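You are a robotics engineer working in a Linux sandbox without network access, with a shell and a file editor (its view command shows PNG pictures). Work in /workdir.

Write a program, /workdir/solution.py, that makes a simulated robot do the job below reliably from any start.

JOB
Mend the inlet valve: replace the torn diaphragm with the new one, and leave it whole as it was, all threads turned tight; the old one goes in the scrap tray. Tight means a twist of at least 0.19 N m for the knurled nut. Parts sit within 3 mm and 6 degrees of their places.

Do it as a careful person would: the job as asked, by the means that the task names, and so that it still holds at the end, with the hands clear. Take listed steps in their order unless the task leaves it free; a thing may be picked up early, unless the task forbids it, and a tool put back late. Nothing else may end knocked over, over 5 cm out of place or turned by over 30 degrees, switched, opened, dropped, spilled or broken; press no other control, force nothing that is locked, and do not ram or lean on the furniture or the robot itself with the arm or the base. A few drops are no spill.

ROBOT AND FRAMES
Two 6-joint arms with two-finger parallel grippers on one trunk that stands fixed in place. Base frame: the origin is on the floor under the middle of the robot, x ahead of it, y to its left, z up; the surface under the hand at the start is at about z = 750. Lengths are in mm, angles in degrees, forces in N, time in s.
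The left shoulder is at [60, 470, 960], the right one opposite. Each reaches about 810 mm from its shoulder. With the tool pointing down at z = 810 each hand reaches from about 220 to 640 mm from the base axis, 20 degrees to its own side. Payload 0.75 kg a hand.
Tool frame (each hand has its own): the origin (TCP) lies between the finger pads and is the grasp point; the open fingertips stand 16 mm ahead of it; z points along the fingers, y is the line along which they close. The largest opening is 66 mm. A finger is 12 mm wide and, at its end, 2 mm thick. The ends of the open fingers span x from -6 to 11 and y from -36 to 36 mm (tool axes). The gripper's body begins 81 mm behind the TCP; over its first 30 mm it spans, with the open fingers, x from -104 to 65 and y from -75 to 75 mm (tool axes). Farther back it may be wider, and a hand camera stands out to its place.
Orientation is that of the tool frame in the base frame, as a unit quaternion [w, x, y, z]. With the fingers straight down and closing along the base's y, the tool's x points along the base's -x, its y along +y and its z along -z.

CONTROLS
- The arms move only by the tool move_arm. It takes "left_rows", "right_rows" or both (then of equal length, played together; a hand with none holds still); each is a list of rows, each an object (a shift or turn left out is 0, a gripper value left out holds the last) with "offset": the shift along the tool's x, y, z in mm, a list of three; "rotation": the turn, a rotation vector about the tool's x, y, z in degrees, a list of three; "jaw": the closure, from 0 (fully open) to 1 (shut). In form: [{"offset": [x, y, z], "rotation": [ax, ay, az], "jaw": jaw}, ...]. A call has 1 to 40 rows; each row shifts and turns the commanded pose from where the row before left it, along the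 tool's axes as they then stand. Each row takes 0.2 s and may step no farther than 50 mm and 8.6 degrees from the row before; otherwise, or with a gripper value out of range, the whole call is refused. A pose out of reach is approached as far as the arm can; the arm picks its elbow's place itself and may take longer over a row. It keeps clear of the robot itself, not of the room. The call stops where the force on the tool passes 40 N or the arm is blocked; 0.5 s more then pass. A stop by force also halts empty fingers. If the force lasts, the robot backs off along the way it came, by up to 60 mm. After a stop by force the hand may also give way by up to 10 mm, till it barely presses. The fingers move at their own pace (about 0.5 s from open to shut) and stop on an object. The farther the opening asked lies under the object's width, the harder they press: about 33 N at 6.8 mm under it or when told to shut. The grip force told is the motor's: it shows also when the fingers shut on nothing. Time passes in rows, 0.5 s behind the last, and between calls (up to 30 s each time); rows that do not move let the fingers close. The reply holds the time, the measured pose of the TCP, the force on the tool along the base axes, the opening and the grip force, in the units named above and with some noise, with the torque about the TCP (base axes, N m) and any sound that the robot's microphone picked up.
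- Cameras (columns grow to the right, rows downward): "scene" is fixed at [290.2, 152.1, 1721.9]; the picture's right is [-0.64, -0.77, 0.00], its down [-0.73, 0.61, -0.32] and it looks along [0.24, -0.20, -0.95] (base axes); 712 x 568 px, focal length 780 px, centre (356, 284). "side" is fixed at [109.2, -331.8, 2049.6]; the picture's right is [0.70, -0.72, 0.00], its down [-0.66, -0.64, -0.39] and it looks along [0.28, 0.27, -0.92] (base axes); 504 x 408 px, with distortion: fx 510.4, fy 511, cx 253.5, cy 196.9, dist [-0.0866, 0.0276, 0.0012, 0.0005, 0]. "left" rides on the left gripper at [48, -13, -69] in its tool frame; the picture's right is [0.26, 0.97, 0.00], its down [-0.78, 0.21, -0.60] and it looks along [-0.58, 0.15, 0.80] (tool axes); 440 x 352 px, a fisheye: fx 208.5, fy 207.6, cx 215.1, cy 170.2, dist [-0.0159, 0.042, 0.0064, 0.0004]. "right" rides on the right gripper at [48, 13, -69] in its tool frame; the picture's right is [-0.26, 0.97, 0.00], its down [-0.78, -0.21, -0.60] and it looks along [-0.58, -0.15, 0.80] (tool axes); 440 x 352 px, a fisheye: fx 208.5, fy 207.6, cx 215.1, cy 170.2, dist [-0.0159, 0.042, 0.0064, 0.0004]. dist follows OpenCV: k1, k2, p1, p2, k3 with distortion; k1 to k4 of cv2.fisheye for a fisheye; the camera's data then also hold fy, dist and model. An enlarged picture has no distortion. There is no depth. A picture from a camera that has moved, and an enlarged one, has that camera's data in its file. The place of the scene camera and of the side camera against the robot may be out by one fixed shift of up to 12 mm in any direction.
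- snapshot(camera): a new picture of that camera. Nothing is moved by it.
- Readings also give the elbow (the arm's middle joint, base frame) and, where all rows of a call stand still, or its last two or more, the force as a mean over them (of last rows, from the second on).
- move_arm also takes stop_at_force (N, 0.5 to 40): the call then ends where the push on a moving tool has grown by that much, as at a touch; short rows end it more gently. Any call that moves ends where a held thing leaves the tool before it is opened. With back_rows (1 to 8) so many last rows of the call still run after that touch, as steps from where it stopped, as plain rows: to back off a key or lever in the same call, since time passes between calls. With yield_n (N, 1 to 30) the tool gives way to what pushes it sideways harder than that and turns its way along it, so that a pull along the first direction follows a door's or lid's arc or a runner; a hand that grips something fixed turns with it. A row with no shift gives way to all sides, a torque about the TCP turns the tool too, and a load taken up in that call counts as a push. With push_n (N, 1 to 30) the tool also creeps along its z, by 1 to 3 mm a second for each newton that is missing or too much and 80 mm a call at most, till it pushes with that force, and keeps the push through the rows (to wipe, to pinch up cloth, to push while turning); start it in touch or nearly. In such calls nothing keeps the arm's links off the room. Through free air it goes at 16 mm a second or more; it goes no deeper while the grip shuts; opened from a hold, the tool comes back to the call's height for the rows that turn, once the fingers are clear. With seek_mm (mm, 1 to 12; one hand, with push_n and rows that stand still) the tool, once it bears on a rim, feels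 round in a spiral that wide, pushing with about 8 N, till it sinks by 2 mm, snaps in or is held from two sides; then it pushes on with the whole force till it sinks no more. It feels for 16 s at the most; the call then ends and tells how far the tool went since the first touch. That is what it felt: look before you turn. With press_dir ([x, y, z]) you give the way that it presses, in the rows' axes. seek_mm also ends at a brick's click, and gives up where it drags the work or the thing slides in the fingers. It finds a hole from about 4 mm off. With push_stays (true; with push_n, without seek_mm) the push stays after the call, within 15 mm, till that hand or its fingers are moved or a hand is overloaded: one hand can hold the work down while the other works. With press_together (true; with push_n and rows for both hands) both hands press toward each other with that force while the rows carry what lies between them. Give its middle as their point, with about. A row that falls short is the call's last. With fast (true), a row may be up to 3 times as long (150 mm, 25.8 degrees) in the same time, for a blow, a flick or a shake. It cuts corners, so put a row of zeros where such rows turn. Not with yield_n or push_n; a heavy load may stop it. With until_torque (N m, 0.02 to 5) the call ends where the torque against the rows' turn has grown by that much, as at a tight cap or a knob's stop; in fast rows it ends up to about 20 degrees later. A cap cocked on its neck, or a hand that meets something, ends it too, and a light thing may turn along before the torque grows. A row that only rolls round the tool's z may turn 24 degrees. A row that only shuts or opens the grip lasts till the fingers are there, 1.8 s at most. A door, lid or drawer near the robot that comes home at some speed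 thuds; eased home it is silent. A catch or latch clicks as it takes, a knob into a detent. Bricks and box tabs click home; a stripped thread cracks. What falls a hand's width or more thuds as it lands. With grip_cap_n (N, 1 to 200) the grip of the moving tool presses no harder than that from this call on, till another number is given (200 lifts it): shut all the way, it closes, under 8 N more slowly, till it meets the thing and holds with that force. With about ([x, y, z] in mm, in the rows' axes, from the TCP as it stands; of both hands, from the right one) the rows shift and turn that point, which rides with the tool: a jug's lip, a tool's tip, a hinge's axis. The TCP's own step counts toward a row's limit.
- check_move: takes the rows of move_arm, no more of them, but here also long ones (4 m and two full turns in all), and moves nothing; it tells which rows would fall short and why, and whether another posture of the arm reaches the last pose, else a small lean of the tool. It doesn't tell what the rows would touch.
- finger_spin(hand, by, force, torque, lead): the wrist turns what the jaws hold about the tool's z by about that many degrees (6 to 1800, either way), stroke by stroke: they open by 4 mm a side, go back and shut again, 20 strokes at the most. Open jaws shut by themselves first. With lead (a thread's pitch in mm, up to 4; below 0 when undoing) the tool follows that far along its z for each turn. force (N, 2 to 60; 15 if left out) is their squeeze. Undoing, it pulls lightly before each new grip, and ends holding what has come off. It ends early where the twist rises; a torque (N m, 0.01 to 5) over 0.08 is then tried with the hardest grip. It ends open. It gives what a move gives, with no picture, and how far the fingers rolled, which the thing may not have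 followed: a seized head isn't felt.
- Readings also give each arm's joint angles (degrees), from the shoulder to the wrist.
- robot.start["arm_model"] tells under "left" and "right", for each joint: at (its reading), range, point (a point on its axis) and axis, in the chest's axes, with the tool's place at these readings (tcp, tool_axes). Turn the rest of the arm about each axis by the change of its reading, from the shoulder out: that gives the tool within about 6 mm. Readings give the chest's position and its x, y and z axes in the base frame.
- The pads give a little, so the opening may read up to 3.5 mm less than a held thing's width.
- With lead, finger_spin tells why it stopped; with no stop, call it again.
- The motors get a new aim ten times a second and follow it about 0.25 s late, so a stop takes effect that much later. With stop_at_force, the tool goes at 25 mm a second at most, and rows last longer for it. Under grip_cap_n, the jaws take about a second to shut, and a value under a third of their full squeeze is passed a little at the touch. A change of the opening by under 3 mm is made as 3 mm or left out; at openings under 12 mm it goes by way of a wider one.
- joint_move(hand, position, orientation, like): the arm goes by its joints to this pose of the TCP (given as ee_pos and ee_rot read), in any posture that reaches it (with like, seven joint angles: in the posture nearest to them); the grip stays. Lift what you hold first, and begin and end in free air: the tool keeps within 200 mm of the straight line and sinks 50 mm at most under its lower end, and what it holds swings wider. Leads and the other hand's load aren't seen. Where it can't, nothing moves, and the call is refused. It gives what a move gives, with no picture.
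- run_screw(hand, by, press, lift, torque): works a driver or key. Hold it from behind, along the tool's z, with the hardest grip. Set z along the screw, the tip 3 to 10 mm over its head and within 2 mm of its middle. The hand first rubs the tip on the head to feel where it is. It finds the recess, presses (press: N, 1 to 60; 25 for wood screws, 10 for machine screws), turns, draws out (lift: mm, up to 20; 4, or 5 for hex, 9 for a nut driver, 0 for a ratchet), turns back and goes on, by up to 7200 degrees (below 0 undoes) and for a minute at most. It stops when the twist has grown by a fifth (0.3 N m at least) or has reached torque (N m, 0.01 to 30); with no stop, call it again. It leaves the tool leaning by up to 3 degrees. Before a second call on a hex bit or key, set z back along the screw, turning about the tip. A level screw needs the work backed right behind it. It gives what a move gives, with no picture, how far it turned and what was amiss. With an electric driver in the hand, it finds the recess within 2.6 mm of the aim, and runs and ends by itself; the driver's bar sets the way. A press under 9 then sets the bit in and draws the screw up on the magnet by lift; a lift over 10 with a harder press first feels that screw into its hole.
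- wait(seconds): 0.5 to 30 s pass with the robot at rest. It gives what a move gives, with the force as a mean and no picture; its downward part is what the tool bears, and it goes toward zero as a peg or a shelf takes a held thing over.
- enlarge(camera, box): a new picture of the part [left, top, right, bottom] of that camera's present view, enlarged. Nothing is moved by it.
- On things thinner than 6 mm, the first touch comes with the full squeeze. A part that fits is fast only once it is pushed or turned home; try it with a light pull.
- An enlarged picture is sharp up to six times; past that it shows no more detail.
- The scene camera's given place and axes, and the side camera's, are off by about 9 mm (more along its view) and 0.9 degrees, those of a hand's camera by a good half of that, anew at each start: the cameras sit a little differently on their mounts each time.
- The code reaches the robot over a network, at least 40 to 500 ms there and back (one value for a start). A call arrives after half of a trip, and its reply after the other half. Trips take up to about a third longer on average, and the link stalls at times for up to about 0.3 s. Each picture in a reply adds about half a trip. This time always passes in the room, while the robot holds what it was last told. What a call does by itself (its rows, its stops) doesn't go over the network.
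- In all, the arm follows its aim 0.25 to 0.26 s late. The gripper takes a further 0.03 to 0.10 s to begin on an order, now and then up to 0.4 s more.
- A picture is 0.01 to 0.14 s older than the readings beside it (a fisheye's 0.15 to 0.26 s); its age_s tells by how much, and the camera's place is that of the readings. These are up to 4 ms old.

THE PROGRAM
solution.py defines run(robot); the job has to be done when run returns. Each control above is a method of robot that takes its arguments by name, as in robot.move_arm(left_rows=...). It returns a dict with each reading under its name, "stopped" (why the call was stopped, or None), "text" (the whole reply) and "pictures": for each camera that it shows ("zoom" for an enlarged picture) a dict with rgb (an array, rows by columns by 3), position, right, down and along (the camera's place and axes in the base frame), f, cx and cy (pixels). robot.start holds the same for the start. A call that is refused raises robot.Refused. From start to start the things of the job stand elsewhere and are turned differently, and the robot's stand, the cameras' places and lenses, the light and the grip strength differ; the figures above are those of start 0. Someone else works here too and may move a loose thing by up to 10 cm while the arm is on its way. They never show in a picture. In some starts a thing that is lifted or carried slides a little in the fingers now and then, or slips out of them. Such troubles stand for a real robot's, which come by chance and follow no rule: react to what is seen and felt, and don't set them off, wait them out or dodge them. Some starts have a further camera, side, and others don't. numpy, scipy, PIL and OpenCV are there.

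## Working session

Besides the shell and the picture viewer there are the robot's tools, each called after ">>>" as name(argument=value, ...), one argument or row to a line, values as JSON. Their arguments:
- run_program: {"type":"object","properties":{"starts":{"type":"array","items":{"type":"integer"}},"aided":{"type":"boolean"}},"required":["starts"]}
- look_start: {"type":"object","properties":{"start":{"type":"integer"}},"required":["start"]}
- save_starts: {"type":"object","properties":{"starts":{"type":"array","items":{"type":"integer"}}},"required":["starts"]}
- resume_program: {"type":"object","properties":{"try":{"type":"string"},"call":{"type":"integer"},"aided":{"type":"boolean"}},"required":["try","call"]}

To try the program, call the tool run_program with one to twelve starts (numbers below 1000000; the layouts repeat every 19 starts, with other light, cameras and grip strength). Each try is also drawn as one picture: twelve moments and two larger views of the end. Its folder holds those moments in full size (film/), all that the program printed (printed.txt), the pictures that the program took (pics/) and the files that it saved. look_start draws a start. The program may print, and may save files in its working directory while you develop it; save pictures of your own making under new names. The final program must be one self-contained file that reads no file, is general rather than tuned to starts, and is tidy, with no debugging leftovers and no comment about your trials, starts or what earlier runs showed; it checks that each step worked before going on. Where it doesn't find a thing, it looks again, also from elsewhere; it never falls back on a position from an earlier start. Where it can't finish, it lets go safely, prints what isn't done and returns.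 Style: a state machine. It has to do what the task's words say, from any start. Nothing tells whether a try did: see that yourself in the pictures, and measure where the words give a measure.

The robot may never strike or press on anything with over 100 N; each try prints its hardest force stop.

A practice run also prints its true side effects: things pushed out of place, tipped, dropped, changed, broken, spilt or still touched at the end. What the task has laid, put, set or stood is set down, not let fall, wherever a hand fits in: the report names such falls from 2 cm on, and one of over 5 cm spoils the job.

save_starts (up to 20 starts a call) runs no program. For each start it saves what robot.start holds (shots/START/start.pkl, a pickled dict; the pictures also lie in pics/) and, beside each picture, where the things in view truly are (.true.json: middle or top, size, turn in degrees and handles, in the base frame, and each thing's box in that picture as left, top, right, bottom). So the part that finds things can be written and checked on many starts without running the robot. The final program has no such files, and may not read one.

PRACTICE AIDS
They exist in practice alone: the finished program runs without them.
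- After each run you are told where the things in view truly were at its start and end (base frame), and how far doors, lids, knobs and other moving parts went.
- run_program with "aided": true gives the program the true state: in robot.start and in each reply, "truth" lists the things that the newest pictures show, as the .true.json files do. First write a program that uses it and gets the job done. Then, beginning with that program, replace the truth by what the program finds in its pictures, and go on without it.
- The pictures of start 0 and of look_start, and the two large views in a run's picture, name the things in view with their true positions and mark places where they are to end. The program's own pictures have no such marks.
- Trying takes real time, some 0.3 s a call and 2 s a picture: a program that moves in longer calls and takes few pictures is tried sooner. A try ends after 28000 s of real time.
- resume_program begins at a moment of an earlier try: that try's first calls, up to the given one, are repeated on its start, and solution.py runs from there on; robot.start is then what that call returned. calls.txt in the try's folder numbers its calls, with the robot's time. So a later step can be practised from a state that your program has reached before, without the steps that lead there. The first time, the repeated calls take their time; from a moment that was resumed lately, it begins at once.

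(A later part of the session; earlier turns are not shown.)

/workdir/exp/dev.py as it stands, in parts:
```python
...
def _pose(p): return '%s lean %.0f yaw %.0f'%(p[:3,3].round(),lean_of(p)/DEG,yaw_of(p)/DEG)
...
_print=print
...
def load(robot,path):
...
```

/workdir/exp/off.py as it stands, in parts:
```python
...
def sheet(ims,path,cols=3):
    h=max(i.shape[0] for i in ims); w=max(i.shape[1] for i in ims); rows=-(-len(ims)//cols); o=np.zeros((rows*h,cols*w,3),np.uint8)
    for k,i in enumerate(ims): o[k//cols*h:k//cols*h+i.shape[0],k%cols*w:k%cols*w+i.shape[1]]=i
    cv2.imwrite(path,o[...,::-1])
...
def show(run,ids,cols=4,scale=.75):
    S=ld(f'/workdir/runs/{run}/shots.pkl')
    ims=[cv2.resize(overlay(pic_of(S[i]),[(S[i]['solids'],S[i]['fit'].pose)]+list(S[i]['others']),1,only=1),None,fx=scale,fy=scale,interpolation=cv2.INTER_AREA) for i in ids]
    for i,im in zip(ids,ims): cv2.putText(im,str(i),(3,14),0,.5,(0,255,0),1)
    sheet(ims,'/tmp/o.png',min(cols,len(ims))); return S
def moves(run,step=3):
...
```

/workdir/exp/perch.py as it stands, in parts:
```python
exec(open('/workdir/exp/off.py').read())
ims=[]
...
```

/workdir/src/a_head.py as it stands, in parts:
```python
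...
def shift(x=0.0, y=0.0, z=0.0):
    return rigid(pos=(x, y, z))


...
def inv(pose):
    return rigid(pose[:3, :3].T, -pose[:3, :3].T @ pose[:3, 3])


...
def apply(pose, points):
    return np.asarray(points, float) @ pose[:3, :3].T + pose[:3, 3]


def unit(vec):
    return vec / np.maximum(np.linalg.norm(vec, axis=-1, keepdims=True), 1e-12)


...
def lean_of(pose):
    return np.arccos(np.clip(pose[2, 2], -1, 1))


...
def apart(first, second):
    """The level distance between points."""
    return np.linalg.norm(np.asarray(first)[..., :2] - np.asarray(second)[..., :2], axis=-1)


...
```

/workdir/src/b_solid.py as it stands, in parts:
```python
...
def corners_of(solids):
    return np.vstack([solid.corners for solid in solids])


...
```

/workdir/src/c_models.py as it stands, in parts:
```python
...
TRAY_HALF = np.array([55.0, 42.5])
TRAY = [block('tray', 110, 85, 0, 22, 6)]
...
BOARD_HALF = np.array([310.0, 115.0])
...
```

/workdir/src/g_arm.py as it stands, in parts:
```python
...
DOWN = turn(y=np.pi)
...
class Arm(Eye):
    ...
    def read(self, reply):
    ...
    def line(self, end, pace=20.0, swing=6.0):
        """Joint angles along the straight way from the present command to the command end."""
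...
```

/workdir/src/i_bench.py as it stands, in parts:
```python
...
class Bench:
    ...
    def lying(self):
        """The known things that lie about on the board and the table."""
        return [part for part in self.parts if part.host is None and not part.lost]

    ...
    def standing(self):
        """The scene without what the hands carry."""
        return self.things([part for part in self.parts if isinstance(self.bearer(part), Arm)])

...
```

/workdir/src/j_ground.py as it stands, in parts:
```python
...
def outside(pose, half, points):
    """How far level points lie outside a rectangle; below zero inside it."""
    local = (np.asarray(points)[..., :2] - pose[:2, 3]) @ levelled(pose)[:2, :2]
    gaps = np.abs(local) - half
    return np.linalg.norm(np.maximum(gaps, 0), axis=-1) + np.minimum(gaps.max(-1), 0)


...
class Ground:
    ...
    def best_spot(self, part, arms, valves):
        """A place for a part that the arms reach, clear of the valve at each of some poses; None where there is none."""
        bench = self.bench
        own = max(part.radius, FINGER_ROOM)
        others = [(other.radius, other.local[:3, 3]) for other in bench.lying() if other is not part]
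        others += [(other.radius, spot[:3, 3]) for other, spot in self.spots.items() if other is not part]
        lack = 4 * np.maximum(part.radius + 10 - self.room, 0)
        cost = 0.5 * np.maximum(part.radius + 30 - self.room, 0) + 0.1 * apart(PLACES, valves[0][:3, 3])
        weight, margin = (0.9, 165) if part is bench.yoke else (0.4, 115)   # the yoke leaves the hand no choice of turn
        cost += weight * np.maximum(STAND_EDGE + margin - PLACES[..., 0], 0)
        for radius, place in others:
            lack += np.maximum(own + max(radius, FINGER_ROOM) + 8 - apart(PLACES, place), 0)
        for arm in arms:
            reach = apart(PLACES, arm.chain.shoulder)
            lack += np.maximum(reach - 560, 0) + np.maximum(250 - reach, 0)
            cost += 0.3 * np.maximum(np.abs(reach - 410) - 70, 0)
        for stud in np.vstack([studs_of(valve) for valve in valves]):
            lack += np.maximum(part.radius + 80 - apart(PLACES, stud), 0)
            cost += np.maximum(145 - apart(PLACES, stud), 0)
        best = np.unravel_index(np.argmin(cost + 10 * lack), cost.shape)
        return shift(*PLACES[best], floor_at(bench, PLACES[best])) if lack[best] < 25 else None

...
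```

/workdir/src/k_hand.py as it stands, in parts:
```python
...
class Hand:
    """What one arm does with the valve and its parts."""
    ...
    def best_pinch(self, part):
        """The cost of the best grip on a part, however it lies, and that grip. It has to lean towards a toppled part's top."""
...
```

```bash
cd /workdir && cat src/i_bench.py
```

```text
# ---------------------------------------------------------------- what lies where

class Part:
    """A loose thing. It rides on its host (the survey's valve, an arm's camera, another part or None) at local."""

    def __init__(self, name, solids, seat=None, entry=0.0, grasp=0.0, opening=0, width=0.0,
                 yaws=None, squeeze=200, thread=0.0, tilts=()):
        self.name, self.solids = name, solids
        self.seat = seat                            # its pose on what it belongs on
        self.entry = entry                          # how high over its seat it meets its guides
        self.grasp = grasp                          # the TCP's height over its foot
        self.opening, self.width = opening, width   # the jaws' opening before and in the grip
        self.yaws = yaws                            # the hand's turns on it in degrees; None for a round part
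        self.squeeze = squeeze                      # the cap on the grip's force
        self.thread = thread                        # how high over its seat it comes off its thread
        self.holders = []                           # the hosts on which it has a seat
        self.host, self.local = None, np.eye(4)
        self.origin = None                          # its host and its pose on that before it was lifted or lost
        self.lost, self.losses = True, 0
        self.seated = True                          # only then does it count as a piece of its host's model
        self.radius = radius_of(solids)
        self.middle = (corners_of(solids).min(0) + corners_of(solids).max(0)) / 2
        self.size = np.linalg.norm(corners_of(solids) - self.middle, axis=1).max()
        self.swing = 180 if solids is COIL else 90 if yaws else 0   # the turns that tell its poses apart
        rests = [resting(solids, np.radians(tilt)) for tilt in ((0, 0), *tilts)]
        self.rests = [shift(*-apply(rest, self.middle)[:2]) @ rest for rest in rests]   # upright, and toppled by its tilts

    def own_doubt(self, pose, doubt):
        """A covariance of the part's pose, brought from base axes about its middle into its own frame."""
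        pivot = adjoint(inv(pose) @ shift(*apply(pose, self.middle)))
        return pivot @ doubt @ pivot.T

    def sits_on(self, host):
        return self.host is host and self.seated

    def judge_seat(self):
        """Whether it was seen in its seat or on its thread. If so it is taken to lie just there, as there is little play."""
        miss = inv(self.seat) @ self.local
        height = np.clip(miss[2, 3], 0, self.thread)
        self.seated = (np.hypot(*miss[:2, 3]) < 3.2 and abs(miss[2, 3] - height) < 2.6 and lean_of(miss) < 5.5 * DEG
                       and (not self.yaws or abs(yaw_of(miss)) < 4.5 * DEG))
        if self.seated:
            self.local = self.seat @ upright(0, 0, height, yaw_of(miss))
        return self.seated


def ends_swapped(view, pose):
    """A nut is bored from below only. Gives 1 where the end in view belies a pose, -1 where it agrees, 0 where none shows."""
    facing = unit(inv(pose @ shift(z=6.6))[:3, 3])[2]
    rings = corners_of([disc('any', radius, 13.25 * (facing > 0)) for radius in (2, 3, 4, 7)])
    *inner, outer = log_colour(view.colours(view.project(apply(pose, rings)).reshape(4, -1, 2)))
    bored = np.mean(np.any((inner < outer.min(0) - 0.12) | (inner > outer.max(0) + 0.12), axis=2)) > 0.25
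    return 0 if abs(facing) < 0.22 else 1 if bored == (facing > 0) else -1


class Guess:
    """A way in which a lost part may lie, and how that has fared in the views so far."""

    def __init__(self, part, pile, pose, doubt, credit=0):
        self.part, self.pile = part, pile     # its solids with what may still ride on it, and the rider that would be missing
        self.pose, self.doubt = pose, part.own_doubt(pose, doubt)
        self.credit = credit                  # its merit before any view
        self.tests, self.sightings = {}, {}   # by view: its fit, and whether the part's ends look swapped in it

    @property
    def merit(self):
        return self.credit + sum(fit.count - fit.missed for fit in self.tests.values())

    @property
    def trust(self):
        """The share of the outline that was found in the two best views."""
        return sum(sorted(self.tests[view].share for view in self.sightings)[-2:]) / 2

    def test(self, view, camera, scenery):
        solids = self.pile[0]
        fit = fit_model(view, solids, inv(camera) @ self.pose, self.doubt, scenery)
        if not self.sightings:
            fit = max(fit, fit_model(view, solids, fit.pose, self.doubt / 2, scenery), key=lambda f: f.count)
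        self.tests[view] = fit
        if fit.share > 0.45 and fit.count > (12 if fit.share > 0.7 else 25):
            self.sightings[view] = ends_swapped(view, fit.pose) if solids is NUT else 0
            tilt = to_vector(inv(self.pose) @ camera @ fit.pose)[3:]
            clearest = fit.share >= max(self.tests[other].share for other in self.sightings)
            if clearest or tilt @ np.linalg.solve(self.doubt[3:, 3:], tilt) < 9:   # a poorer view doesn't overrule a better one
                self.pose = camera @ fit.pose
                self.doubt = np.linalg.inv(fit.info / 4 + np.linalg.inv(self.doubt)) + spread(1.5, 1.5, 1.5, 2, 2, 2)

    def refined(self, sights):
        """This guess, or one that leans away from it and fits the views clearly better."""
        middle, best = shift(*apply(self.pose, self.part.middle)), self
        for way in np.arange(0, 360, 60) * DEG:
            pose = middle @ turn(0.4 * np.cos(way), 0.4 * np.sin(way)) @ inv(middle) @ self.pose
            guess = Guess(self.part, self.pile, pose, spread(2, 2, 3, 8, 8, 6), self.credit)
            for sight in sights + sights:
                guess.test(*sight)
            best = guess if guess.merit > max(best.merit, self.merit + 60) else best
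        return best


class Bench:
    """The valve, its parts and the things round it, and the looks that keep their poses up to date."""

    def __init__(self, survey):
        self.survey = survey
        self.board = None
        self.tray = Part('scrap tray', TRAY, yaws=(0, 180))
        self.nuts = [Part('knurled nut', NUT, shift(x, 0, 102.3), 11.7, 20.2, 38, 23.8, thread=THREAD, tilts=[(0, 90)])
                     for x in (-STUD, STUD)]
        self.yoke = Part('yoke', YOKE, shift(z=94.5), 19.5, 18.4, 46, 28.8, (0, 180))
        self.coil = Part('coil', COIL, shift(z=65), 39, 31, 54, 40, (45, 135), tilts=[(20, 88), (20, -88), (0, 180)])
        self.bonnet = Part('bonnet', BONNET, shift(z=42), 72, 53, 36, 19, (0, 180), tilts=[(105, 0), (0, 125)])
        self.ring = Part('spacer ring', RING, shift(z=14), 48, 18.4, 52, 37, tilts=[(0, 90)])
        self.spring = Part('spring', SPRING, shift(z=26.5), 7, 19, 26, 10.9, tilts=[(0, 90)])
        self.plunger = Part('plunger', PLUNGER, shift(z=13.6), 8, 27, 26, 10.4, tilts=[(0, 90)])
        self.old, self.new = (Part(name, diaphragm_solids(stuff), shift(z=30.4), 10.4, 28, 30, 16, squeeze=16, tilts=[(0, 119)])
                              for name, stuff in (('torn diaphragm', 'brown'), ('new diaphragm', 'blue')))
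        self.upper = self.nuts + [self.yoke, self.coil, self.bonnet]
        self.stack = [self.new, self.bonnet, self.ring, self.coil, self.yoke]   # in the order in which they go on
        self.parts = [self.ring, self.spring, self.plunger, self.old, self.new] + self.upper + [self.tray]   # riders first
        for part in self.upper + [self.old, self.new]:
            part.holders = [survey]
        self.plunger.holders, self.spring.holders, self.ring.holders = [self.old, self.new], [self.plunger], [self.bonnet]
        for part in self.upper + [self.ring, self.spring, self.plunger, self.old]:
            part.host, part.local, part.lost = part.holders[0], part.seat, False

    @property
    def level(self):
        """The height of the board's top."""
        return self.survey.valve[2, 3]

    def frame(self, host):
        if host is None:
            return np.eye(4)
        if isinstance(host, Part):
            return self.pose(host)
        return host.camera if isinstance(host, Arm) else host.valve

    def pose(self, part):
        return self.frame(part.host) @ part.local

    def hand_over(self, part, host, pose=None):
        part.host, part.local = host, inv(self.frame(host)) @ (self.pose(part) if pose is None else pose)

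    def held_by(self, arm):
        return next((part for part in self.parts if part.host is arm), None)

    def bearer(self, host):
        """What bears a pile of parts in the end: the survey's valve, an arm or None."""
        return self.bearer(host.host) if isinstance(host, Part) else host

    def lying(self):
        """The known things that lie about on the board and the table."""
        return [part for part in self.parts if part.host is None and not part.lost]

    def missing(self, host):
        return isinstance(host, Part) and (host.lost or self.missing(host.host))

    def body(self):
        """The bare valve. While the bonnet is off, its recess shows the colour of the diaphragm in it."""
        inside = [part for part in (self.old, self.new) if part.host is self.survey and self.bonnet.host is not self.survey]
        return BODY + [disc(part.solids[0].stuff, 19.55, 40.8) for part in inside]

    def model(self, thing):
        """The solids of a part or of the valve with what rides on it, and the list of all that they stand for."""
        if thing is self.survey:
            solids, riders = self.body(), [part for part in self.upper if part.host is thing]
        else:
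            solids, riders = thing.solids, [part for part in self.parts if part.host is thing and thing is not self.tray]
        members = [thing]
        for rider in (part for part in riders if part.seated):
            more, within = self.model(rider)
            solids = solids + [solid.moved(rider.local, fit=rider is not self.ring) for solid in more]   # the ring has much play
            members += within
        return solids, members

    def things(self, without=()):
        """All that is known but some things, as a scene."""
        valve = self.survey.valve
        things = [(STAND, np.eye(4)), (TABLE, shift(z=TABLE_TOP if valve is None else self.level - BOARD_THICKNESS))]
        if self.board is not None:
            things.append((BOARD, self.board))
        if valve is not None:
            things += [(TRAY_FLOOR if part is self.tray else part.solids, self.pose(part))
                       for part in self.parts if not self.missing(part) and part not in without]
            things += [] if self.survey in without else [(self.body(), valve)]
        return things

    def scenery(self, eye, without=()):
        """The same as a camera is to see it."""
        return eye.own_parts() + [(solids, inv(eye.camera) @ pose) for solids, pose in self.things(without)]

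    def standing(self):
        """The scene without what the hands carry."""
        return self.things([part for part in self.parts if isinstance(self.bearer(part), Arm)])

    def meets(self, start, rays):
        """The heights at which rays from a point meet what stands about, and the stuffs there."""
        rays = unit(np.array(rays))
        far, stuff = cast([(solids, shift(*-start) @ pose) for solids, pose in self.standing()], rays)
        return np.maximum(start[2] + far * rays[:, 2], self.level - BOARD_THICKNESS), stuff

    def support(self, place):
        """The height of what would bear a small thing at a place."""
        rays = [(x, y, -1000) for x in (-7, 0, 7) for y in (-7, 0, 7)]
        return np.median(self.meets(np.r_[place[:2], self.level + 1000], rays)[0])

    def sunk(self, part, pose):
        """Whether a pose would put a part deep into the board or the table."""
        corners = apply(pose, corners_of(part.solids))
        return corners[:, 2].min() < floor_at(self, corners).min() - 11

    def bed(self, part, eye):
        """Move a part that was seen at about the floor's height along the line of sight till it lies on that."""
        corners = apply(part.local, corners_of(part.solids))
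        floors, foot, ray = floor_at(self, corners), corners[:, 2].min(), eye.camera[:3, 3] - corners.mean(0)
        if foot < floors.max() + 7:
            part.local = shift(*ray * (np.clip(foot, floors.min() - 1, floors.max() + 1) - foot) / ray[2]) @ part.local

    def fit(self, eye, thing, pose, doubt, new_view=True):
        """Fit a thing's model, from a pose with the covariance doubt, to an enlarged view."""
        solids, members = self.model(thing)
        in_camera = inv(eye.camera) @ pose
        if new_view:
            sway = 2.5 * np.sqrt(doubt[0, 0]) * eye.lens['f'] / np.linalg.norm(in_camera[:3, 3])
            eye.zoom(apply(pose, corners_of(solids)), 8 + min(sway, 30))
        others = self.scenery(eye, members)
        if thing is self.survey:
            unsure = [part for part in self.upper if part.lost and self.seats_near(part, part.local[:3, 3])]
            others += [(part.solids, in_camera @ part.seat) for part in unsure]   # they may still hide some of the valve
            others += [(BOARD, in_camera)] if self.board is None else []
        guess = in_camera if self.bearer(thing) is eye else inv(eye.camera) @ pose
        fit = fit_model(eye.view, solids, guess, doubt, others)
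        for _ in range(2):
            if fit.share > 0.85 or doubt[0, 0] < 16:
                break
            fit = max(fit, fit_model(eye.view, solids, fit.pose, doubt / 4, others), key=lambda f: f.share)
        return fit

    def see_valve(self, arm):
        """Fit the valve to a new picture. Tells whether it was found; glare may blot out much of it."""
        survey = self.survey
        survey.wander(arm)
        doubt = 1.5 * survey.doubt(survey.valve_slopes(arm)) + spread(0.7, 0.7, 0.7, 0.3, 0.3, 0.3)
        fit = self.fit(arm, survey, survey.valve, doubt)
        if fit.share < 0.7:
            fit = max(fit, self.fit(arm, survey, survey.valve, doubt + spread(6, 6, 0, 0, 0, 5), False), key=lambda f: f.share)
        miss = pose_gap(survey.valve, arm.camera @ fit.pose)
        expected = np.linalg.norm(miss[:3]) < 2.5 and np.linalg.norm(miss[3:]) < 1.5 * DEG
        if fit.share > (0.35 if expected else 0.6) and fit.count > (30 if expected else 50):
            survey.saw_valve(arm, fit)
            return True
        return False

    def see_part(self, eye, part, doubt, least=0.42, new_view=True):
        """Fit a part to a picture; doubt is the covariance of its present pose. Tells whether it was found."""
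        fit = self.fit(eye, part, self.pose(part), doubt, new_view)
        if fit.share > least and fit.count > 25 and not self.sunk(part, eye.camera @ fit.pose):
            self.hand_over(part, part.host, eye.camera @ fit.pose)
            return True
        return False

    def see_fingers(self, arm):
        """Tie the camera's mount to the fingers that it sees."""
        arm.zoom(apply(arm.tool, [[x, y * (arm.opening / 2 + 8), z] for x in (-15, 20) for y in (-1, 1) for z in (22, -15)]))
        doubt = 1.5 * self.survey.doubt(self.survey.mount_slopes(arm)) + spread(0.5, 0.5, 0.5, 0.2, 0.2, 0.2)
        fit = fit_model(arm.view, finger_solids(arm.opening, fit=True), inv(arm.mount), doubt, self.scenery(arm)[1:])
        if fit.share > 0.6:
            self.survey.saw_fingers(arm, fit)

    def search_valve(self, eye, around, reach, swing):
        """Search a camera's whole picture for the valve, within reach (mm) and swing (degrees) of the pose around."""
        best = Fit(np.eye(4))
        for number, (_, pose) in enumerate(eye.snapshot().likely_poses(self.model(self.survey)[0], around, reach, swing)):
            fit = self.fit(eye, self.survey, pose, spread(6, 6, 4, 2.5, 2.5, 7))
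            best = fit if fit.share > best.share and fit.count > 100 else best
            if best.share > 0.8 and (swing < 180 or number > 0):
                break
        return best if best.share > 0.6 else None

    # ---- lost parts

    def lose(self, part):
        if not part.lost and not isinstance(part.host, Arm):
            part.origin = part.host, part.local
        self.hand_over(part, None)
        part.lost, part.losses, part.seated = True, part.losses + 1, False

    def seats_near(self, part, place, reach=30):
        seats = [self.frame(host) @ part.seat for host in part.holders if not self.missing(host)]
        return [seat for seat in seats if apart(seat[:3, 3], place) < reach]

    def has_room(self, part, pose):
        """Whether a part can have a pose: in the guides of a seat, or else without sticking in anything."""
        corners = apply(pose, corners_of(part.solids))
        gaps = [solid.gaps(apply(inv(at), corners)).min()
                for solids, at in self.standing() for solid in solids if solid.stuff not in GROUNDS]
        return bool(self.seats_near(part, pose[:3, 3], 8)) or (min(gaps) > -4.5 and not self.sunk(part, pose))

    def matches(self, snapshot, part, rest, place, reach):
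        """The scores and poses of what looks like a part in one of its rests, level with a place and within reach of it."""
        swing = part.swing if abs(rest[2, 2]) > 0.99 else 180
        models = [[solid.moved(rest) for solid in solids] for solids, _ in self.piles(part)[:2]]
        return [(score, pose @ rest) for solids in models
                for score, pose in snapshot.likely_poses(solids, shift(*place), reach, swing, 3)]

    def suspects(self, snapshot, part, rest, place, reach):
        """The scores and places of those matches that no known thing of the same stuff accounts for."""
        eye = snapshot.camera[:3, 3]
        for score, pose in self.matches(snapshot, part, rest, np.r_[place[:2], self.level], reach):
            ray = apply(pose, part.middle) - eye
            (height,), (stuff,) = self.meets(eye, [ray])
            if STUFF_NAMES[stuff] != part.solids[0].stuff:
                yield score, eye + ray * (1 + (height - self.level) / ray[2])

    def piles(self, part):
        """The models of a part alone and with more and more of what rode on it, each with the first rider that it lacks."""
        rider = next((other for other in self.parts if other.host is part), None)
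        piles = [(part.solids, rider)]
        for solids, gone in self.piles(rider) if rider else []:
            piles.append((part.solids + [solid.moved(rider.local) for solid in solids], gone))
        return piles

    def guesses(self, snapshot, part, place):
        """The ways in which a part may lie near a place: as the picture suggests, or in the guides of a seat."""
        levels = {max(round(self.support(place) - self.level), 0), 0}
        matches = [match for rest in part.rests for level in levels
                   for match in self.matches(snapshot, part, rest, np.r_[place[:2], self.level + level - 3], 40)]
        starts = [(pose, spread(4, 4, 5, 7, 7, 7)) for _, pose in sorted(matches, key=lambda match: -match[0])[:8]]
        for seat in self.seats_near(part, place):
            seat = seat @ turn(z=yaw_of(inv(seat) @ part.local))
            starts += [(shift(z=height) @ seat, spread(1.5, 1.5, 3, 4, 4, 6), 35) for height in np.linspace(0, part.entry, 3)]
        return [Guess(part, pile, *start) for start in starts for pile in self.piles(part)]

    def accept(self, guess):
        """Note where a lost part has been found, and on what."""
        part, pose, gone = guess.part, guess.pose, guess.pile[1]
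        if sum(guess.sightings.values()) > 0:
            pose = pose @ shift(*2 * part.middle) @ DOWN
        if part.swing == 90 and abs(yaw_of(inv(part.local) @ pose)) > np.pi / 2:
            pose = pose @ turn(z=np.pi)
        part.local, part.lost = pose, False
        for host in part.holders:
            miss = inv(self.frame(host) @ part.seat) @ pose
            if np.hypot(*miss[:2, 3]) < 5 and -5 < miss[2, 3] < part.entry - 2 and lean_of(miss) < 20 * DEG:
                self.hand_over(part, host)
                part.judge_seat()
        if part is self.old and outside(self.tray.local, TRAY_HALF, apply(pose, part.middle)) < -15:
            self.hand_over(part, self.tray)
        if gone:
            self.lose(gone)
```

```bash
cd /workdir && cat > exp/why.py <<'EOF'
import sys
exec(open('/workdir/exp/off.py').read())
class R: start={}; Refused=Exception
def plan_view(job,part,path):
    b=job.bench; im=np.full((500,500,3),255,np.uint8); c=apply(part.local,part.middle)[:2]
    def px(p): return np.int32(np.c_[250-(p[:,1]-c[1])*1.6,250-(p[:,0]-c[0])*1.6])
    for solids,pose in b.standing()+[(TRAY,b.tray.local)]:
        for s in solids:
            cv2.polylines(im,[cv2.convexHull(px(apply(pose,s.corners)))],True,(255,0,0) if s in part.solids else (0,0,0),1)
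    for h in job.hands:
        cv2.line(im,(250,250),tuple(px(np.array([h.arm.chain.shoulder]))[0].tolist()),(0,160,0),1)
    cv2.putText(im,path,(3,14),0,.5,(0,0,255),1)
    return im
ims=[]
for a in sys.argv[1:]:
    run,f,name=a.split(':')
    job=load(R,f'/workdir/runs/{run}/{f}.pkl'); b=job.bench; part=getattr(b,name); v=job.survey.valve
    _print(a,_pose(part.local),'in valve',_pose(inv(v)@part.local),'worker',job.worker.arm.name,[round(apart(h.arm.chain.shoulder,part.local[:3,3])) for h in job.hands],'valve dist',round(apart(job.worker.arm.chain.shoulder,v[:3,3])),'home',(inv(v)@job.home)[:2,3].round())
    for h in job.hands:
        st=dict(n=0,eff=0,hin=0); e0,h0=Hand.effort,Hand.hindrance
        def e(s,t):
            r=e0(s,t); st['n']+=1; st['eff']+=np.isfinite(r); return r
        def hh(s,p,g):
            r=h0(s,p,g); st['hin']+=np.isfinite(r); return r
        Hand.effort,Hand.hindrance=e,hh
        r=h.best_pinch(part); Hand.effort,Hand.hindrance=e0,h0
        _print('  ',h.arm.name,st,r[0])
    ims.append(plan_view(job,part,run))
sheet(ims,'/tmp/o.png',3)
EOF
python3 exp/why.py 074_start114:s0413_strip:coil 074_start115:s0343_strip:yoke 074_start119:s0692_build_up:coil 074_start122:s0422_strip:yoke 074_start123:s0399_strip:yoke 074_start124:s0834_build_up:coil
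```

```text
074_start114:s0413_strip:coil [ 592. -141.  781.] lean 90 yaw 173 in valve [-47.  83.  21.] lean 90 yaw -80 worker right [626, 810] valve dist 537 home [-47.  24.]
   right {'n': 234, 'eff': np.int64(63), 'hin': np.int64(0)} inf
   left {'n': 234, 'eff': np.int64(0), 'hin': 0} inf
074_start115:s0343_strip:yoke [ 502. -228.  766.] lean 172 yaw -156 in valve [99. -3.  7.] lean 172 yaw -90 worker right [504, 827] valve dist 526 home [-0.  1.]
   right {'n': 180, 'eff': np.int64(55), 'hin': np.int64(0)} inf
   left {'n': 180, 'eff': np.int64(0), 'hin': 0} inf
074_start119:s0692_build_up:coil [530. -93. 760.] lean 0 yaw 104 in valve [16. 89.  2.] lean 1 yaw -173 worker right [603, 733] valve dist 540 home [-1. 11.]
   right {'n': 648, 'eff': np.int64(250), 'hin': np.int64(0)} inf
   left {'n': 648, 'eff': np.int64(0), 'hin': 0} inf
074_start122:s0422_strip:yoke [ 561. -308.  772.] lean 141 yaw -131 in valve [55. 68. 13.] lean 142 yaw -6 worker right [527, 925] valve dist 538 home [-40.  13.]
   right {'n': 10, 'eff': np.int64(0), 'hin': 0} inf
   left {'n': 10, 'eff': np.int64(0), 'hin': 0} inf
074_start123:s0399_strip:yoke [479. 169. 763.] lean 31 yaw -60 in valve [-68.  51.   6.] lean 31 yaw 16 worker left [764, 516] valve dist 540 home [45. 14.]
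   right {'n': 190, 'eff': np.int64(0), 'hin': 0} inf
   left {'n': 190, 'eff': np.int64(115), 'hin': np.int64(0)} inf
074_start124:s0834_build_up:coil [ 202. -104.  779.] lean 179 yaw -168 in valve [  54. -200.   22.] lean 179 yaw -76 worker right [392, 592] valve dist 536 home [-42.  34.]
   right {'n': 438, 'eff': np.int64(55), 'hin': np.int64(0)} inf
   left {'n': 438, 'eff': np.int64(5), 'hin': np.int64(0)} inf
```

View /tmp/o.png

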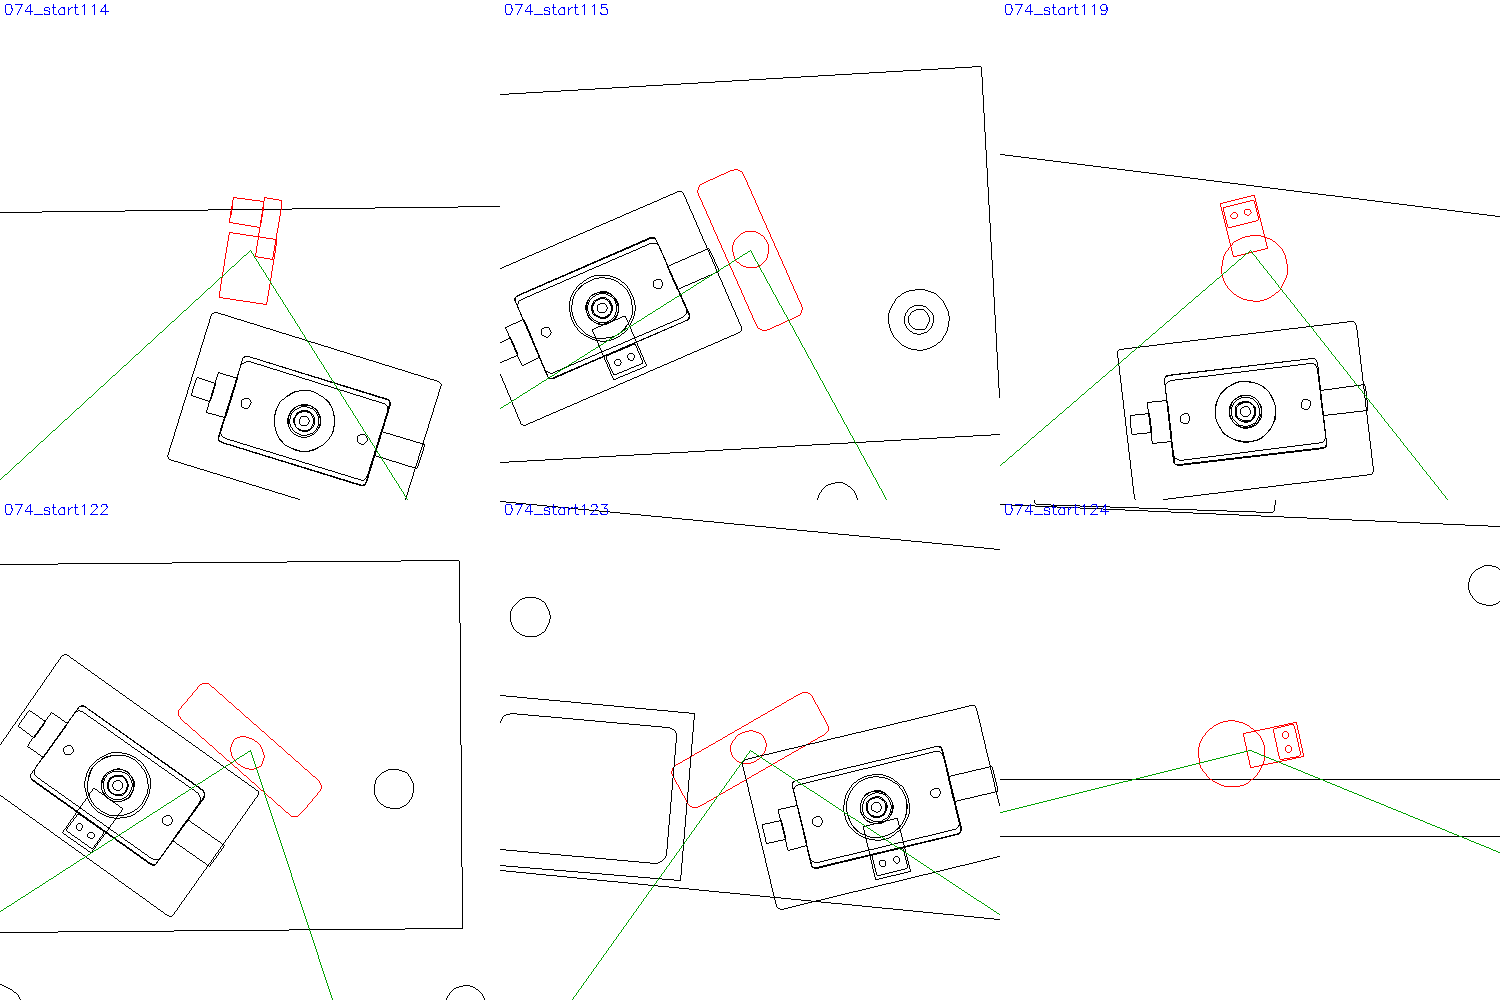

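```bash
cd /workdir && cat src/e_perch.py; cat > exp/why2.py <<'EOF'
import sys
exec(open('/workdir/exp/off.py').read())
class R: start={}; Refused=Exception
for a in sys.argv[1:]:
    run,f,name=a.split(':')
    job=load(R,f'/workdir/runs/{run}/{f}.pkl'); b=job.bench; part=getattr(b,name); v=job.survey.valve; h=job.worker
    if name=='yoke' and lean_of(part.local)>np.pi/2: part.local=part.local@shift(*2*part.middle)@DOWN
    out=unit((v[:3,3]-h.arm.chain.shoulder)[:2]); res=[]
    rim = apply(v, [[x, y, 0] for x in np.linspace(-76, 76, 9) for y in np.linspace(-48, 48, 7)])[:, :2]
    pts=apply(part.local,corners_of(part.solids))
    for s in (-100,-80,-60,-40,-20,0,20,40,60):
        job.survey.valve=shift(*s*out)@v
        gap=outside(job.survey.valve,np.array([76,48]),pts).min()
        oth=min(outside(p.local,TRAY_HALF if p is b.tray else np.full(2,0.85*p.radius),rim+s*out).min() for p in b.lying() if p is not part)
        res.append('%d: %.1f gap %.0f over %.0f oth %.0f'%(s,h.best_pinch(part)[0],gap,outside(b.board,BOARD_HALF,rim+s*out).max(),oth))
    _print(a); _print('   '+'\n   '.join(res))
EOF
python3 exp/why2.py 074_start114:s0413_strip:coil 074_start115:s0343_strip:yoke 074_start119:s0692_build_up:coil 074_start122:s0422_strip:yoke 074_start123:s0399_strip:yoke
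```

```text
# ---------------------------------------------------------------- searching for a model in any pose at all

class Stain:
    """Where a view shows this or that stuff rather than the known scenery."""

    def __init__(self, view, camera, scenery):
        self.view, self.camera, self.pitch = view, camera, 3
        pixels = np.dstack(np.meshgrid(*(np.arange(0, size, self.pitch) for size in view.size)))
        self.far, stuffs = (a.reshape(pixels.shape[:2]) for a in cast(scenery, view.rays(pixels.reshape(-1, 2))))
        tone = log_colour(view.colours(pixels))
        means = STUFF_MEAN + np.median(tone - STUFF_MEAN[stuffs], axis=(0, 1))

        def misfit(mean, variance):
            return np.sqrt(np.sum(np.square(tone - mean) / (variance + [0.1, 0, 0]), axis=2))   # anything may lie in shade

        misfits, known = np.dstack(list(map(misfit, means, STUFF_VAR))), np.full(stuffs.shape, 3.5)
        for stuff in np.unique(stuffs):
            alike = (stuffs == stuff) & (misfits[..., stuff] < 3.5)
            mean = np.median(tone[alike], axis=0) if alike.sum() > 30 else means[stuff]
            near = cv2.dilate(np.uint8(stuffs == stuff), np.ones((3, 3)))
            known = np.minimum(known, np.where(near, misfit(mean, STUFF_VAR[stuff] / 2), np.inf))
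        self.gains = np.float32(np.clip(known[..., None] - misfits, -1.5, 1.5))

    def scores(self, rots, places, aspects, blur):
        """How well a model accounts for the stain in each of many poses."""
        ways, points, stuffs, areas = aspects
        rays = places - self.camera[:3, 3]
        way = np.argmax(np.einsum('nij,ni->nj', rots, rays) @ ways.T, axis=1)
        seen = (points[way] @ rots.transpose(0, 2, 1) + rays[:, None]).reshape(-1, 3) @ self.camera[:3, :3]
        pixels = self.view.project(seen)
        columns, rows = np.clip(pixels / self.pitch + 0.5, 0, np.array(self.far.shape[::-1]) - 1).astype(int).T
        shown = self.view.inside(pixels) & (np.linalg.norm(seen, axis=1) < self.far[rows, columns] + 3)
        gains = np.where(shown, cv2.GaussianBlur(self.gains, (0, 0), blur)[rows, columns, stuffs[way].ravel()], -0.4)
        return areas[way] * gains.reshape(len(way), -1).mean(1)


def aspects_of(solids, middle, rng):
    """A model along many lines of sight: their ways, points about middle that fill its outline, their stuffs, and its area."""
    size, aspects = np.linalg.norm(corners_of(solids) - middle, axis=1).max(), []
    for axes in Rotation.random(300, rng).as_matrix():
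        grid = size * np.mgrid[-1:1:36j, -1:1:36j].reshape(2, -1).T
        rays = unit(np.c_[grid, np.full(len(grid), 250)] @ axes)
        far, stuffs = cast([(solids, shift(*250 * axes[2] - middle))], rays)
        hits = np.flatnonzero(np.isfinite(far))
        some = hits[np.linspace(0, len(hits) - 1, 60).astype(int)]
        aspects.append((axes[2], rays[some] * far[some, None] - 250 * axes[2], stuffs[some], len(hits)))
    return [np.array(column) for column in zip(*aspects)]


def tumbled_poses(part, solids, sights, place, reach):
    """The poses within reach of a place in which a part best accounts for the views. Many are drawn, and the best ones bred."""
    rng, brood = np.random.default_rng(0), 16
    stains, aspects = [Stain(*sight) for sight in sights], aspects_of(solids, part.middle, rng)
    rots = Rotation.random(80000, rng).as_matrix()
    rots = rots[rots[:, 2, 2] > min(0, *(rest[2, 2] for rest in part.rests)) - 0.1][:2500 * brood]
    places = place + reach * rng.uniform(-1, 1, (len(rots), 3))
    for step, keep in zip((1.3, 1.3, 1, 0.7, 0.5, 0.35, 0.25, 0.15, 0), (900, 700, 600, 400, 250, 120, 80, 60, 14)):
        scores = sum(stain.scores(rots, places, aspects, 0.7 + 2 * step) for stain in stains).reshape(-1, brood)
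        best = np.repeat((brood * np.arange(len(scores)) + scores.argmax(1))[np.argsort(-scores.max(1))[:keep]], brood)
        jitter = step * rng.standard_normal((len(best), 6))
        jitter[::brood] = 0
        rots, places = Rotation.from_rotvec(0.35 * jitter[:, 3:]).as_matrix() @ rots[best], places[best] + 8 * jitter[:, :3]
    return [rigid(rot, middle) @ shift(*-part.middle) for rot, middle in zip(rots[::brood], places[::brood])]
074_start114:s0413_strip:coil
   -100: 21.2 gap 89 over 54 oth 43
   -80: 21.2 gap 71 over 37 oth 46
   -60: 24.7 gap 53 over 21 oth 51
   -40: inf gap 39 over 4 oth 61
   -20: inf gap 26 over -12 oth 69
   0: inf gap 10 over -29 oth 71
   20: inf gap -2 over -45 oth 78
   40: inf gap -14 over -30 oth 89
   60: inf gap -27 over -14 oth 100
074_start115:s0343_strip:yoke
   -100: 3.4 gap -5 over 59 oth 12
   -80: 4.0 gap -14 over 43 oth 32
   -60: 4.8 gap -8 over 27 oth 50
   -40: 6.1 gap -3 over 11 oth 69
   -20: inf gap 3 over -5 oth 81
   0: inf gap 8 over -21 oth 93
   20: 8.8 gap 13 over -38 oth 105
   40: 7.4 gap 19 over -34 oth 118
   60: 6.4 gap 24 over -18 oth 115
074_start119:s0692_build_up:coil
   -100: 0.4 gap 98 over 37 oth 20
   -80: 0.4 gap 83 over 25 oth 32
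   -60: 0.4 gap 67 over 12 oth 34
   -40: 0.4 gap 51 over 0 oth 46
   -20: 0.7 gap 36 over -12 oth 60
   0: inf gap 20 over -24 oth 74
   20: inf gap 4 over -36 oth 89
   40: inf gap -11 over -49 oth 81
   60: inf gap -26 over -39 oth 69
074_start122:s0422_strip:yoke
   -100: inf gap 45 over 81 oth 46
   -80: inf gap 36 over 64 oth 55
   -60: inf gap 27 over 46 oth 65
   -40: inf gap 18 over 28 oth 61
   -20: inf gap 9 over 10 oth 62
   0: inf gap 9 over -8 oth 69
   20: inf gap -0 over -26 oth 80
   40: inf gap -9 over -20 oth 94
   60: inf gap -17 over -2 oth 110
074_start123:s0399_strip:yoke
   -100: inf gap 31 over 86 oth 3
   -80: inf gap 21 over 70 oth -6
   -60: inf gap 10 over 55 oth 3
   -40: inf gap -0 over 39 oth 16
   -20: inf gap 8 over 24 oth 28
   0: inf gap -3 over 8 oth 41
   20: inf gap -7 over -7 oth 54
   40: inf gap -17 over -23 oth 68
   60: inf gap -7 over -39 oth 85
```

```bash
cd /workdir && for s in 117 120; do echo "== $s"; head -c 800 runs/074_start$s/printed.txt; echo; grep -n "FOUND\|PRINT\|pinch\|tumbled" runs/074_start$s/trace.txt | cut -c1-170 | head -24; done; ls runs/074_start117/s0*.pkl | xargs -n1 basename | tr '\n' ' '
```

```text
== 117
DRILL coil [ 39. -23.] @331
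strip: dropped @334
strip: the coil is not where it was @402
strip: the coil is not where it was @473
strip: the coil is not where it was @531
strip: the coil is not where it was @588
strip: the coil is not where it was @687
strip: the coil is not where it was @745
Not done: the new diaphragm is not fitted; the bonnet is not fitted; the spacer ring is not fitted; the coil is not fitted; the yoke is not fitted; the nuts are not tightened; the torn diaphragm is not in the scrap tray; strip was given up. @751

39: 103 FOUND scrap tray [441.  82. 757.] lean 1 yaw -87 on None 549 0.89
46: 115 FOUND new diaphragm [ 532. -372.  757.] lean 0 yaw 0 on None 772 0.84
218: 331 PRINT DRILL coil [ 39. -23.]
222: 334 PRINT strip: dropped
226: 350   tumbled coil [ 11.  -1. -15.] L95; [ 18.   4. -35.] L89; [-17.  26. -23.] L90
233: 369 FOUND coil [ 333. -203.  788.] lean 179 yaw -117 on None 374 0.85
235: 369   pinch right 2.8 lean 0 slant 1
236: 369   pinch left 8.4 lean 39 slant 39
255: 396   pinch right 41.9 lean 141 slant 38
256: 396   pinch left inf False
261: 402 PRINT strip: the coil is not where it was
273: 443 FOUND coil [ 368. -499.  788.] lean 178 yaw 161 on None 324 0.87
275: 443   pinch right 2.0 lean 0 slant 0
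276: 443   pinch left inf False
292: 467   pinch right 40.9 lean 138 slant 41
293: 467   pinch left inf False
298: 473 PRINT strip: the coil is not where it was
308: 500 FOUND coil [ 301. -424.  788.] lean 179 yaw -169 on None 397 0.87
310: 500   pinch right 2.2 lean 0 slant 0
311: 500   pinch left inf False
328: 525   pinch right 41.7 lean 141 slant 38
329: 525   pinch left inf False
334: 531 PRINT strip: the coil is not where it was
345: 558 FOUND coil [ 368. -498.  787.] lean 178 yaw 161 on None 314 0.86
== 120
DRILL yoke [44. -2.] @309
strip: dropped @312
The yoke shows nowhere; it will be felt for where it came from. @493
strip: the grip on the yoke is 26.0 mm wide @501
The yoke shows nowhere; it will be felt for where it came from. @689
strip: the yoke has slipped out of the fingers @705
DRILL bonnet [ -4. -20.] @888
build_up: dropped @891
build_up: no hand gets at the bonnet @937
build_up: the bonnet is not where it was @971
build_up: the bonnet is not where it was @1023
build_up: the grip on the bonnet is 36.6 mm wide @1066
build_up: no hand gets at the bonnet @1092
build_up: the grip on the bonnet is 30.6 mm wide @1130
Not done: the bonnet is not fitted; the spacer ring is not fitted; the coil is not fitted; the yoke is not fitted; the nuts are not tightened; the torn diaphragm is not in th
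43: 109 FOUND scrap tray [464. 107. 759.] lean 0 yaw 83 on None 485 0.86
50: 121 FOUND new diaphragm [ 416. -271.  760.] lean 0 yaw 4 on None 755 0.83
212: 309 PRINT DRILL yoke [44. -2.]
215: 312 PRINT strip: dropped
219: 328   tumbled yoke [  8. -98.  22.] L154; [ 13. -95.  39.] L169; [  8. -99.  17.] L156
266: 493   tumbled yoke [  11. -101.   18.] L165; [   1. -104.   19.] L159; [  7. -94.  32.] L131
267: 493 PRINT The yoke shows nowhere; it will be felt for where it came from.
274: 501 PRINT strip: the grip on the yoke is 26.0 mm wide
282: 530   tumbled yoke [  15. -104.   46.] L150; [  63. -101.   37.] L148; [  30. -106.   35.] L144
325: 689   tumbled yoke [  55. -111.   11.] L150; [  24. -109.   29.] L163; [  19. -105.   44.] L153
326: 689 PRINT The yoke shows nowhere; it will be felt for where it came from.
338: 705 PRINT strip: the yoke has slipped out of the fingers
348: 732 FOUND yoke [ 449. -344.  760.] lean 1 yaw -179 on None 533 0.92
457: 888 PRINT DRILL bonnet [ -4. -20.]
460: 891 PRINT build_up: dropped
470: 917   tumbled bonnet [-112.   36.  -28.] L169; [-103.   47.   -9.] L170; [-102.   47.  -16.] L170
471: 917   tumbled bonnet [-103.   48.  -14.] L166; [-109.   40.  -13.] L172; [-102.   43.  -24.] L172
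477: 927 FOUND bonnet [ 392. -108.  782.] lean 112 yaw -92 on None 161 0.72
484: 937 FOUND spacer ring [ 353. -105.  765.] lean 56 yaw 7 on None 134 0.90
486: 937   pinch right inf False
487: 937   pinch left inf False
488: 937 PRINT build_up: no hand gets at the bonnet
492: 953   tumbled bonnet [-117.   36.  -15.] L142; [-100.   42.  -21.] L165; [-98.  36. -22.] L166
498: 963 FOUND bonnet [ 393. -106.  786.] lean 116 yaw -92 on None 220 0.77
s0000_find_valve.pkl s0007_look_round.pkl s0071_plan.pkl s0115_bring_near.pkl s0115_take_off_nuts.pkl s0292_strip.pkl s0334_recover.pkl s0369_strip.pkl s0402_recover.pkl s0443_strip.pkl s0473_recover.pkl s0500_strip.pkl s0531_recover.pkl s0558_strip.pkl s0588_recover.pkl s0654_strip.pkl s0687_recover.pkl s0714_strip.pkl s0751_done.pkl 
```

```bash
cd /workdir && cat exp/perch.py; time python3 exp/perch.py 074_start120:328 074_start120:530
```

```text
exec(open('/workdir/exp/off.py').read())
ims=[]
for f in sys.argv[1:]:
    name,place,views,truth=ld('/workdir/runs/'+f.replace(':','/tumbled')+'.pkl'); b=Bench(Survey([]))
    part=[p for p in b.parts if p.name==name][0]; sights=[(View(p),c,o) for p,c,o in views]; t=time.process_time()
    pile=b.piles(part)[-1 if name=='bonnet' else 0]; poses=tumbled_poses(part,pile[0],sights,place,80); t=time.process_time()-t
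    gs=[Guess(part,pile,p,spread(4,4,5,7,7,7)) for p in poses]
    for s,g in itertools.product(sights,gs): g.test(*s)
    r=max(gs,key=lambda g:g.merit)
    _print(f,name,'%.1fs'%t,[x.merit for x in gs],'%.2f'%r.trust,apply(r.pose,part.middle).round(),'L%.0f'%(lean_of(r.pose)/DEG),[t['centre'] for t in truth or [] if name.split()[-1] in t['name']])
    for (p,c,o),s in zip(views,sights):
        st=Stain(*s); a=overlay(p,[(pile[0],inv(c)@r.pose)],1,only=1)
        ims+=[cv2.resize(a,(200,200),interpolation=cv2.INTER_AREA),cv2.resize(np.dstack([np.uint8(128+84*st.gains[...,STUFF_NAMES.index(part.solids[0].stuff)])]*3),(200,200))]
sheet(ims,'/tmp/o.png',6)
074_start120:328 yoke 2.2s [-127, -169, -202, -191, -188, -153, -122, -154, -152, -188, -143, -142, -175, -152] 0.00 [ 508. -236.  807.] L175 [[495.0, -177.0, 836.0]]
074_start120:530 yoke 2.2s [-195, -187, -237, -240, -143, -203, -203, -221, -235, -154, -232, -136, -196, -168] 0.00 [ 503. -248.  806.] L159 [[495.0, -177.0, 835.0]]
real	0m8.315s
user	0m7.409s
sys	0m0.760s
```

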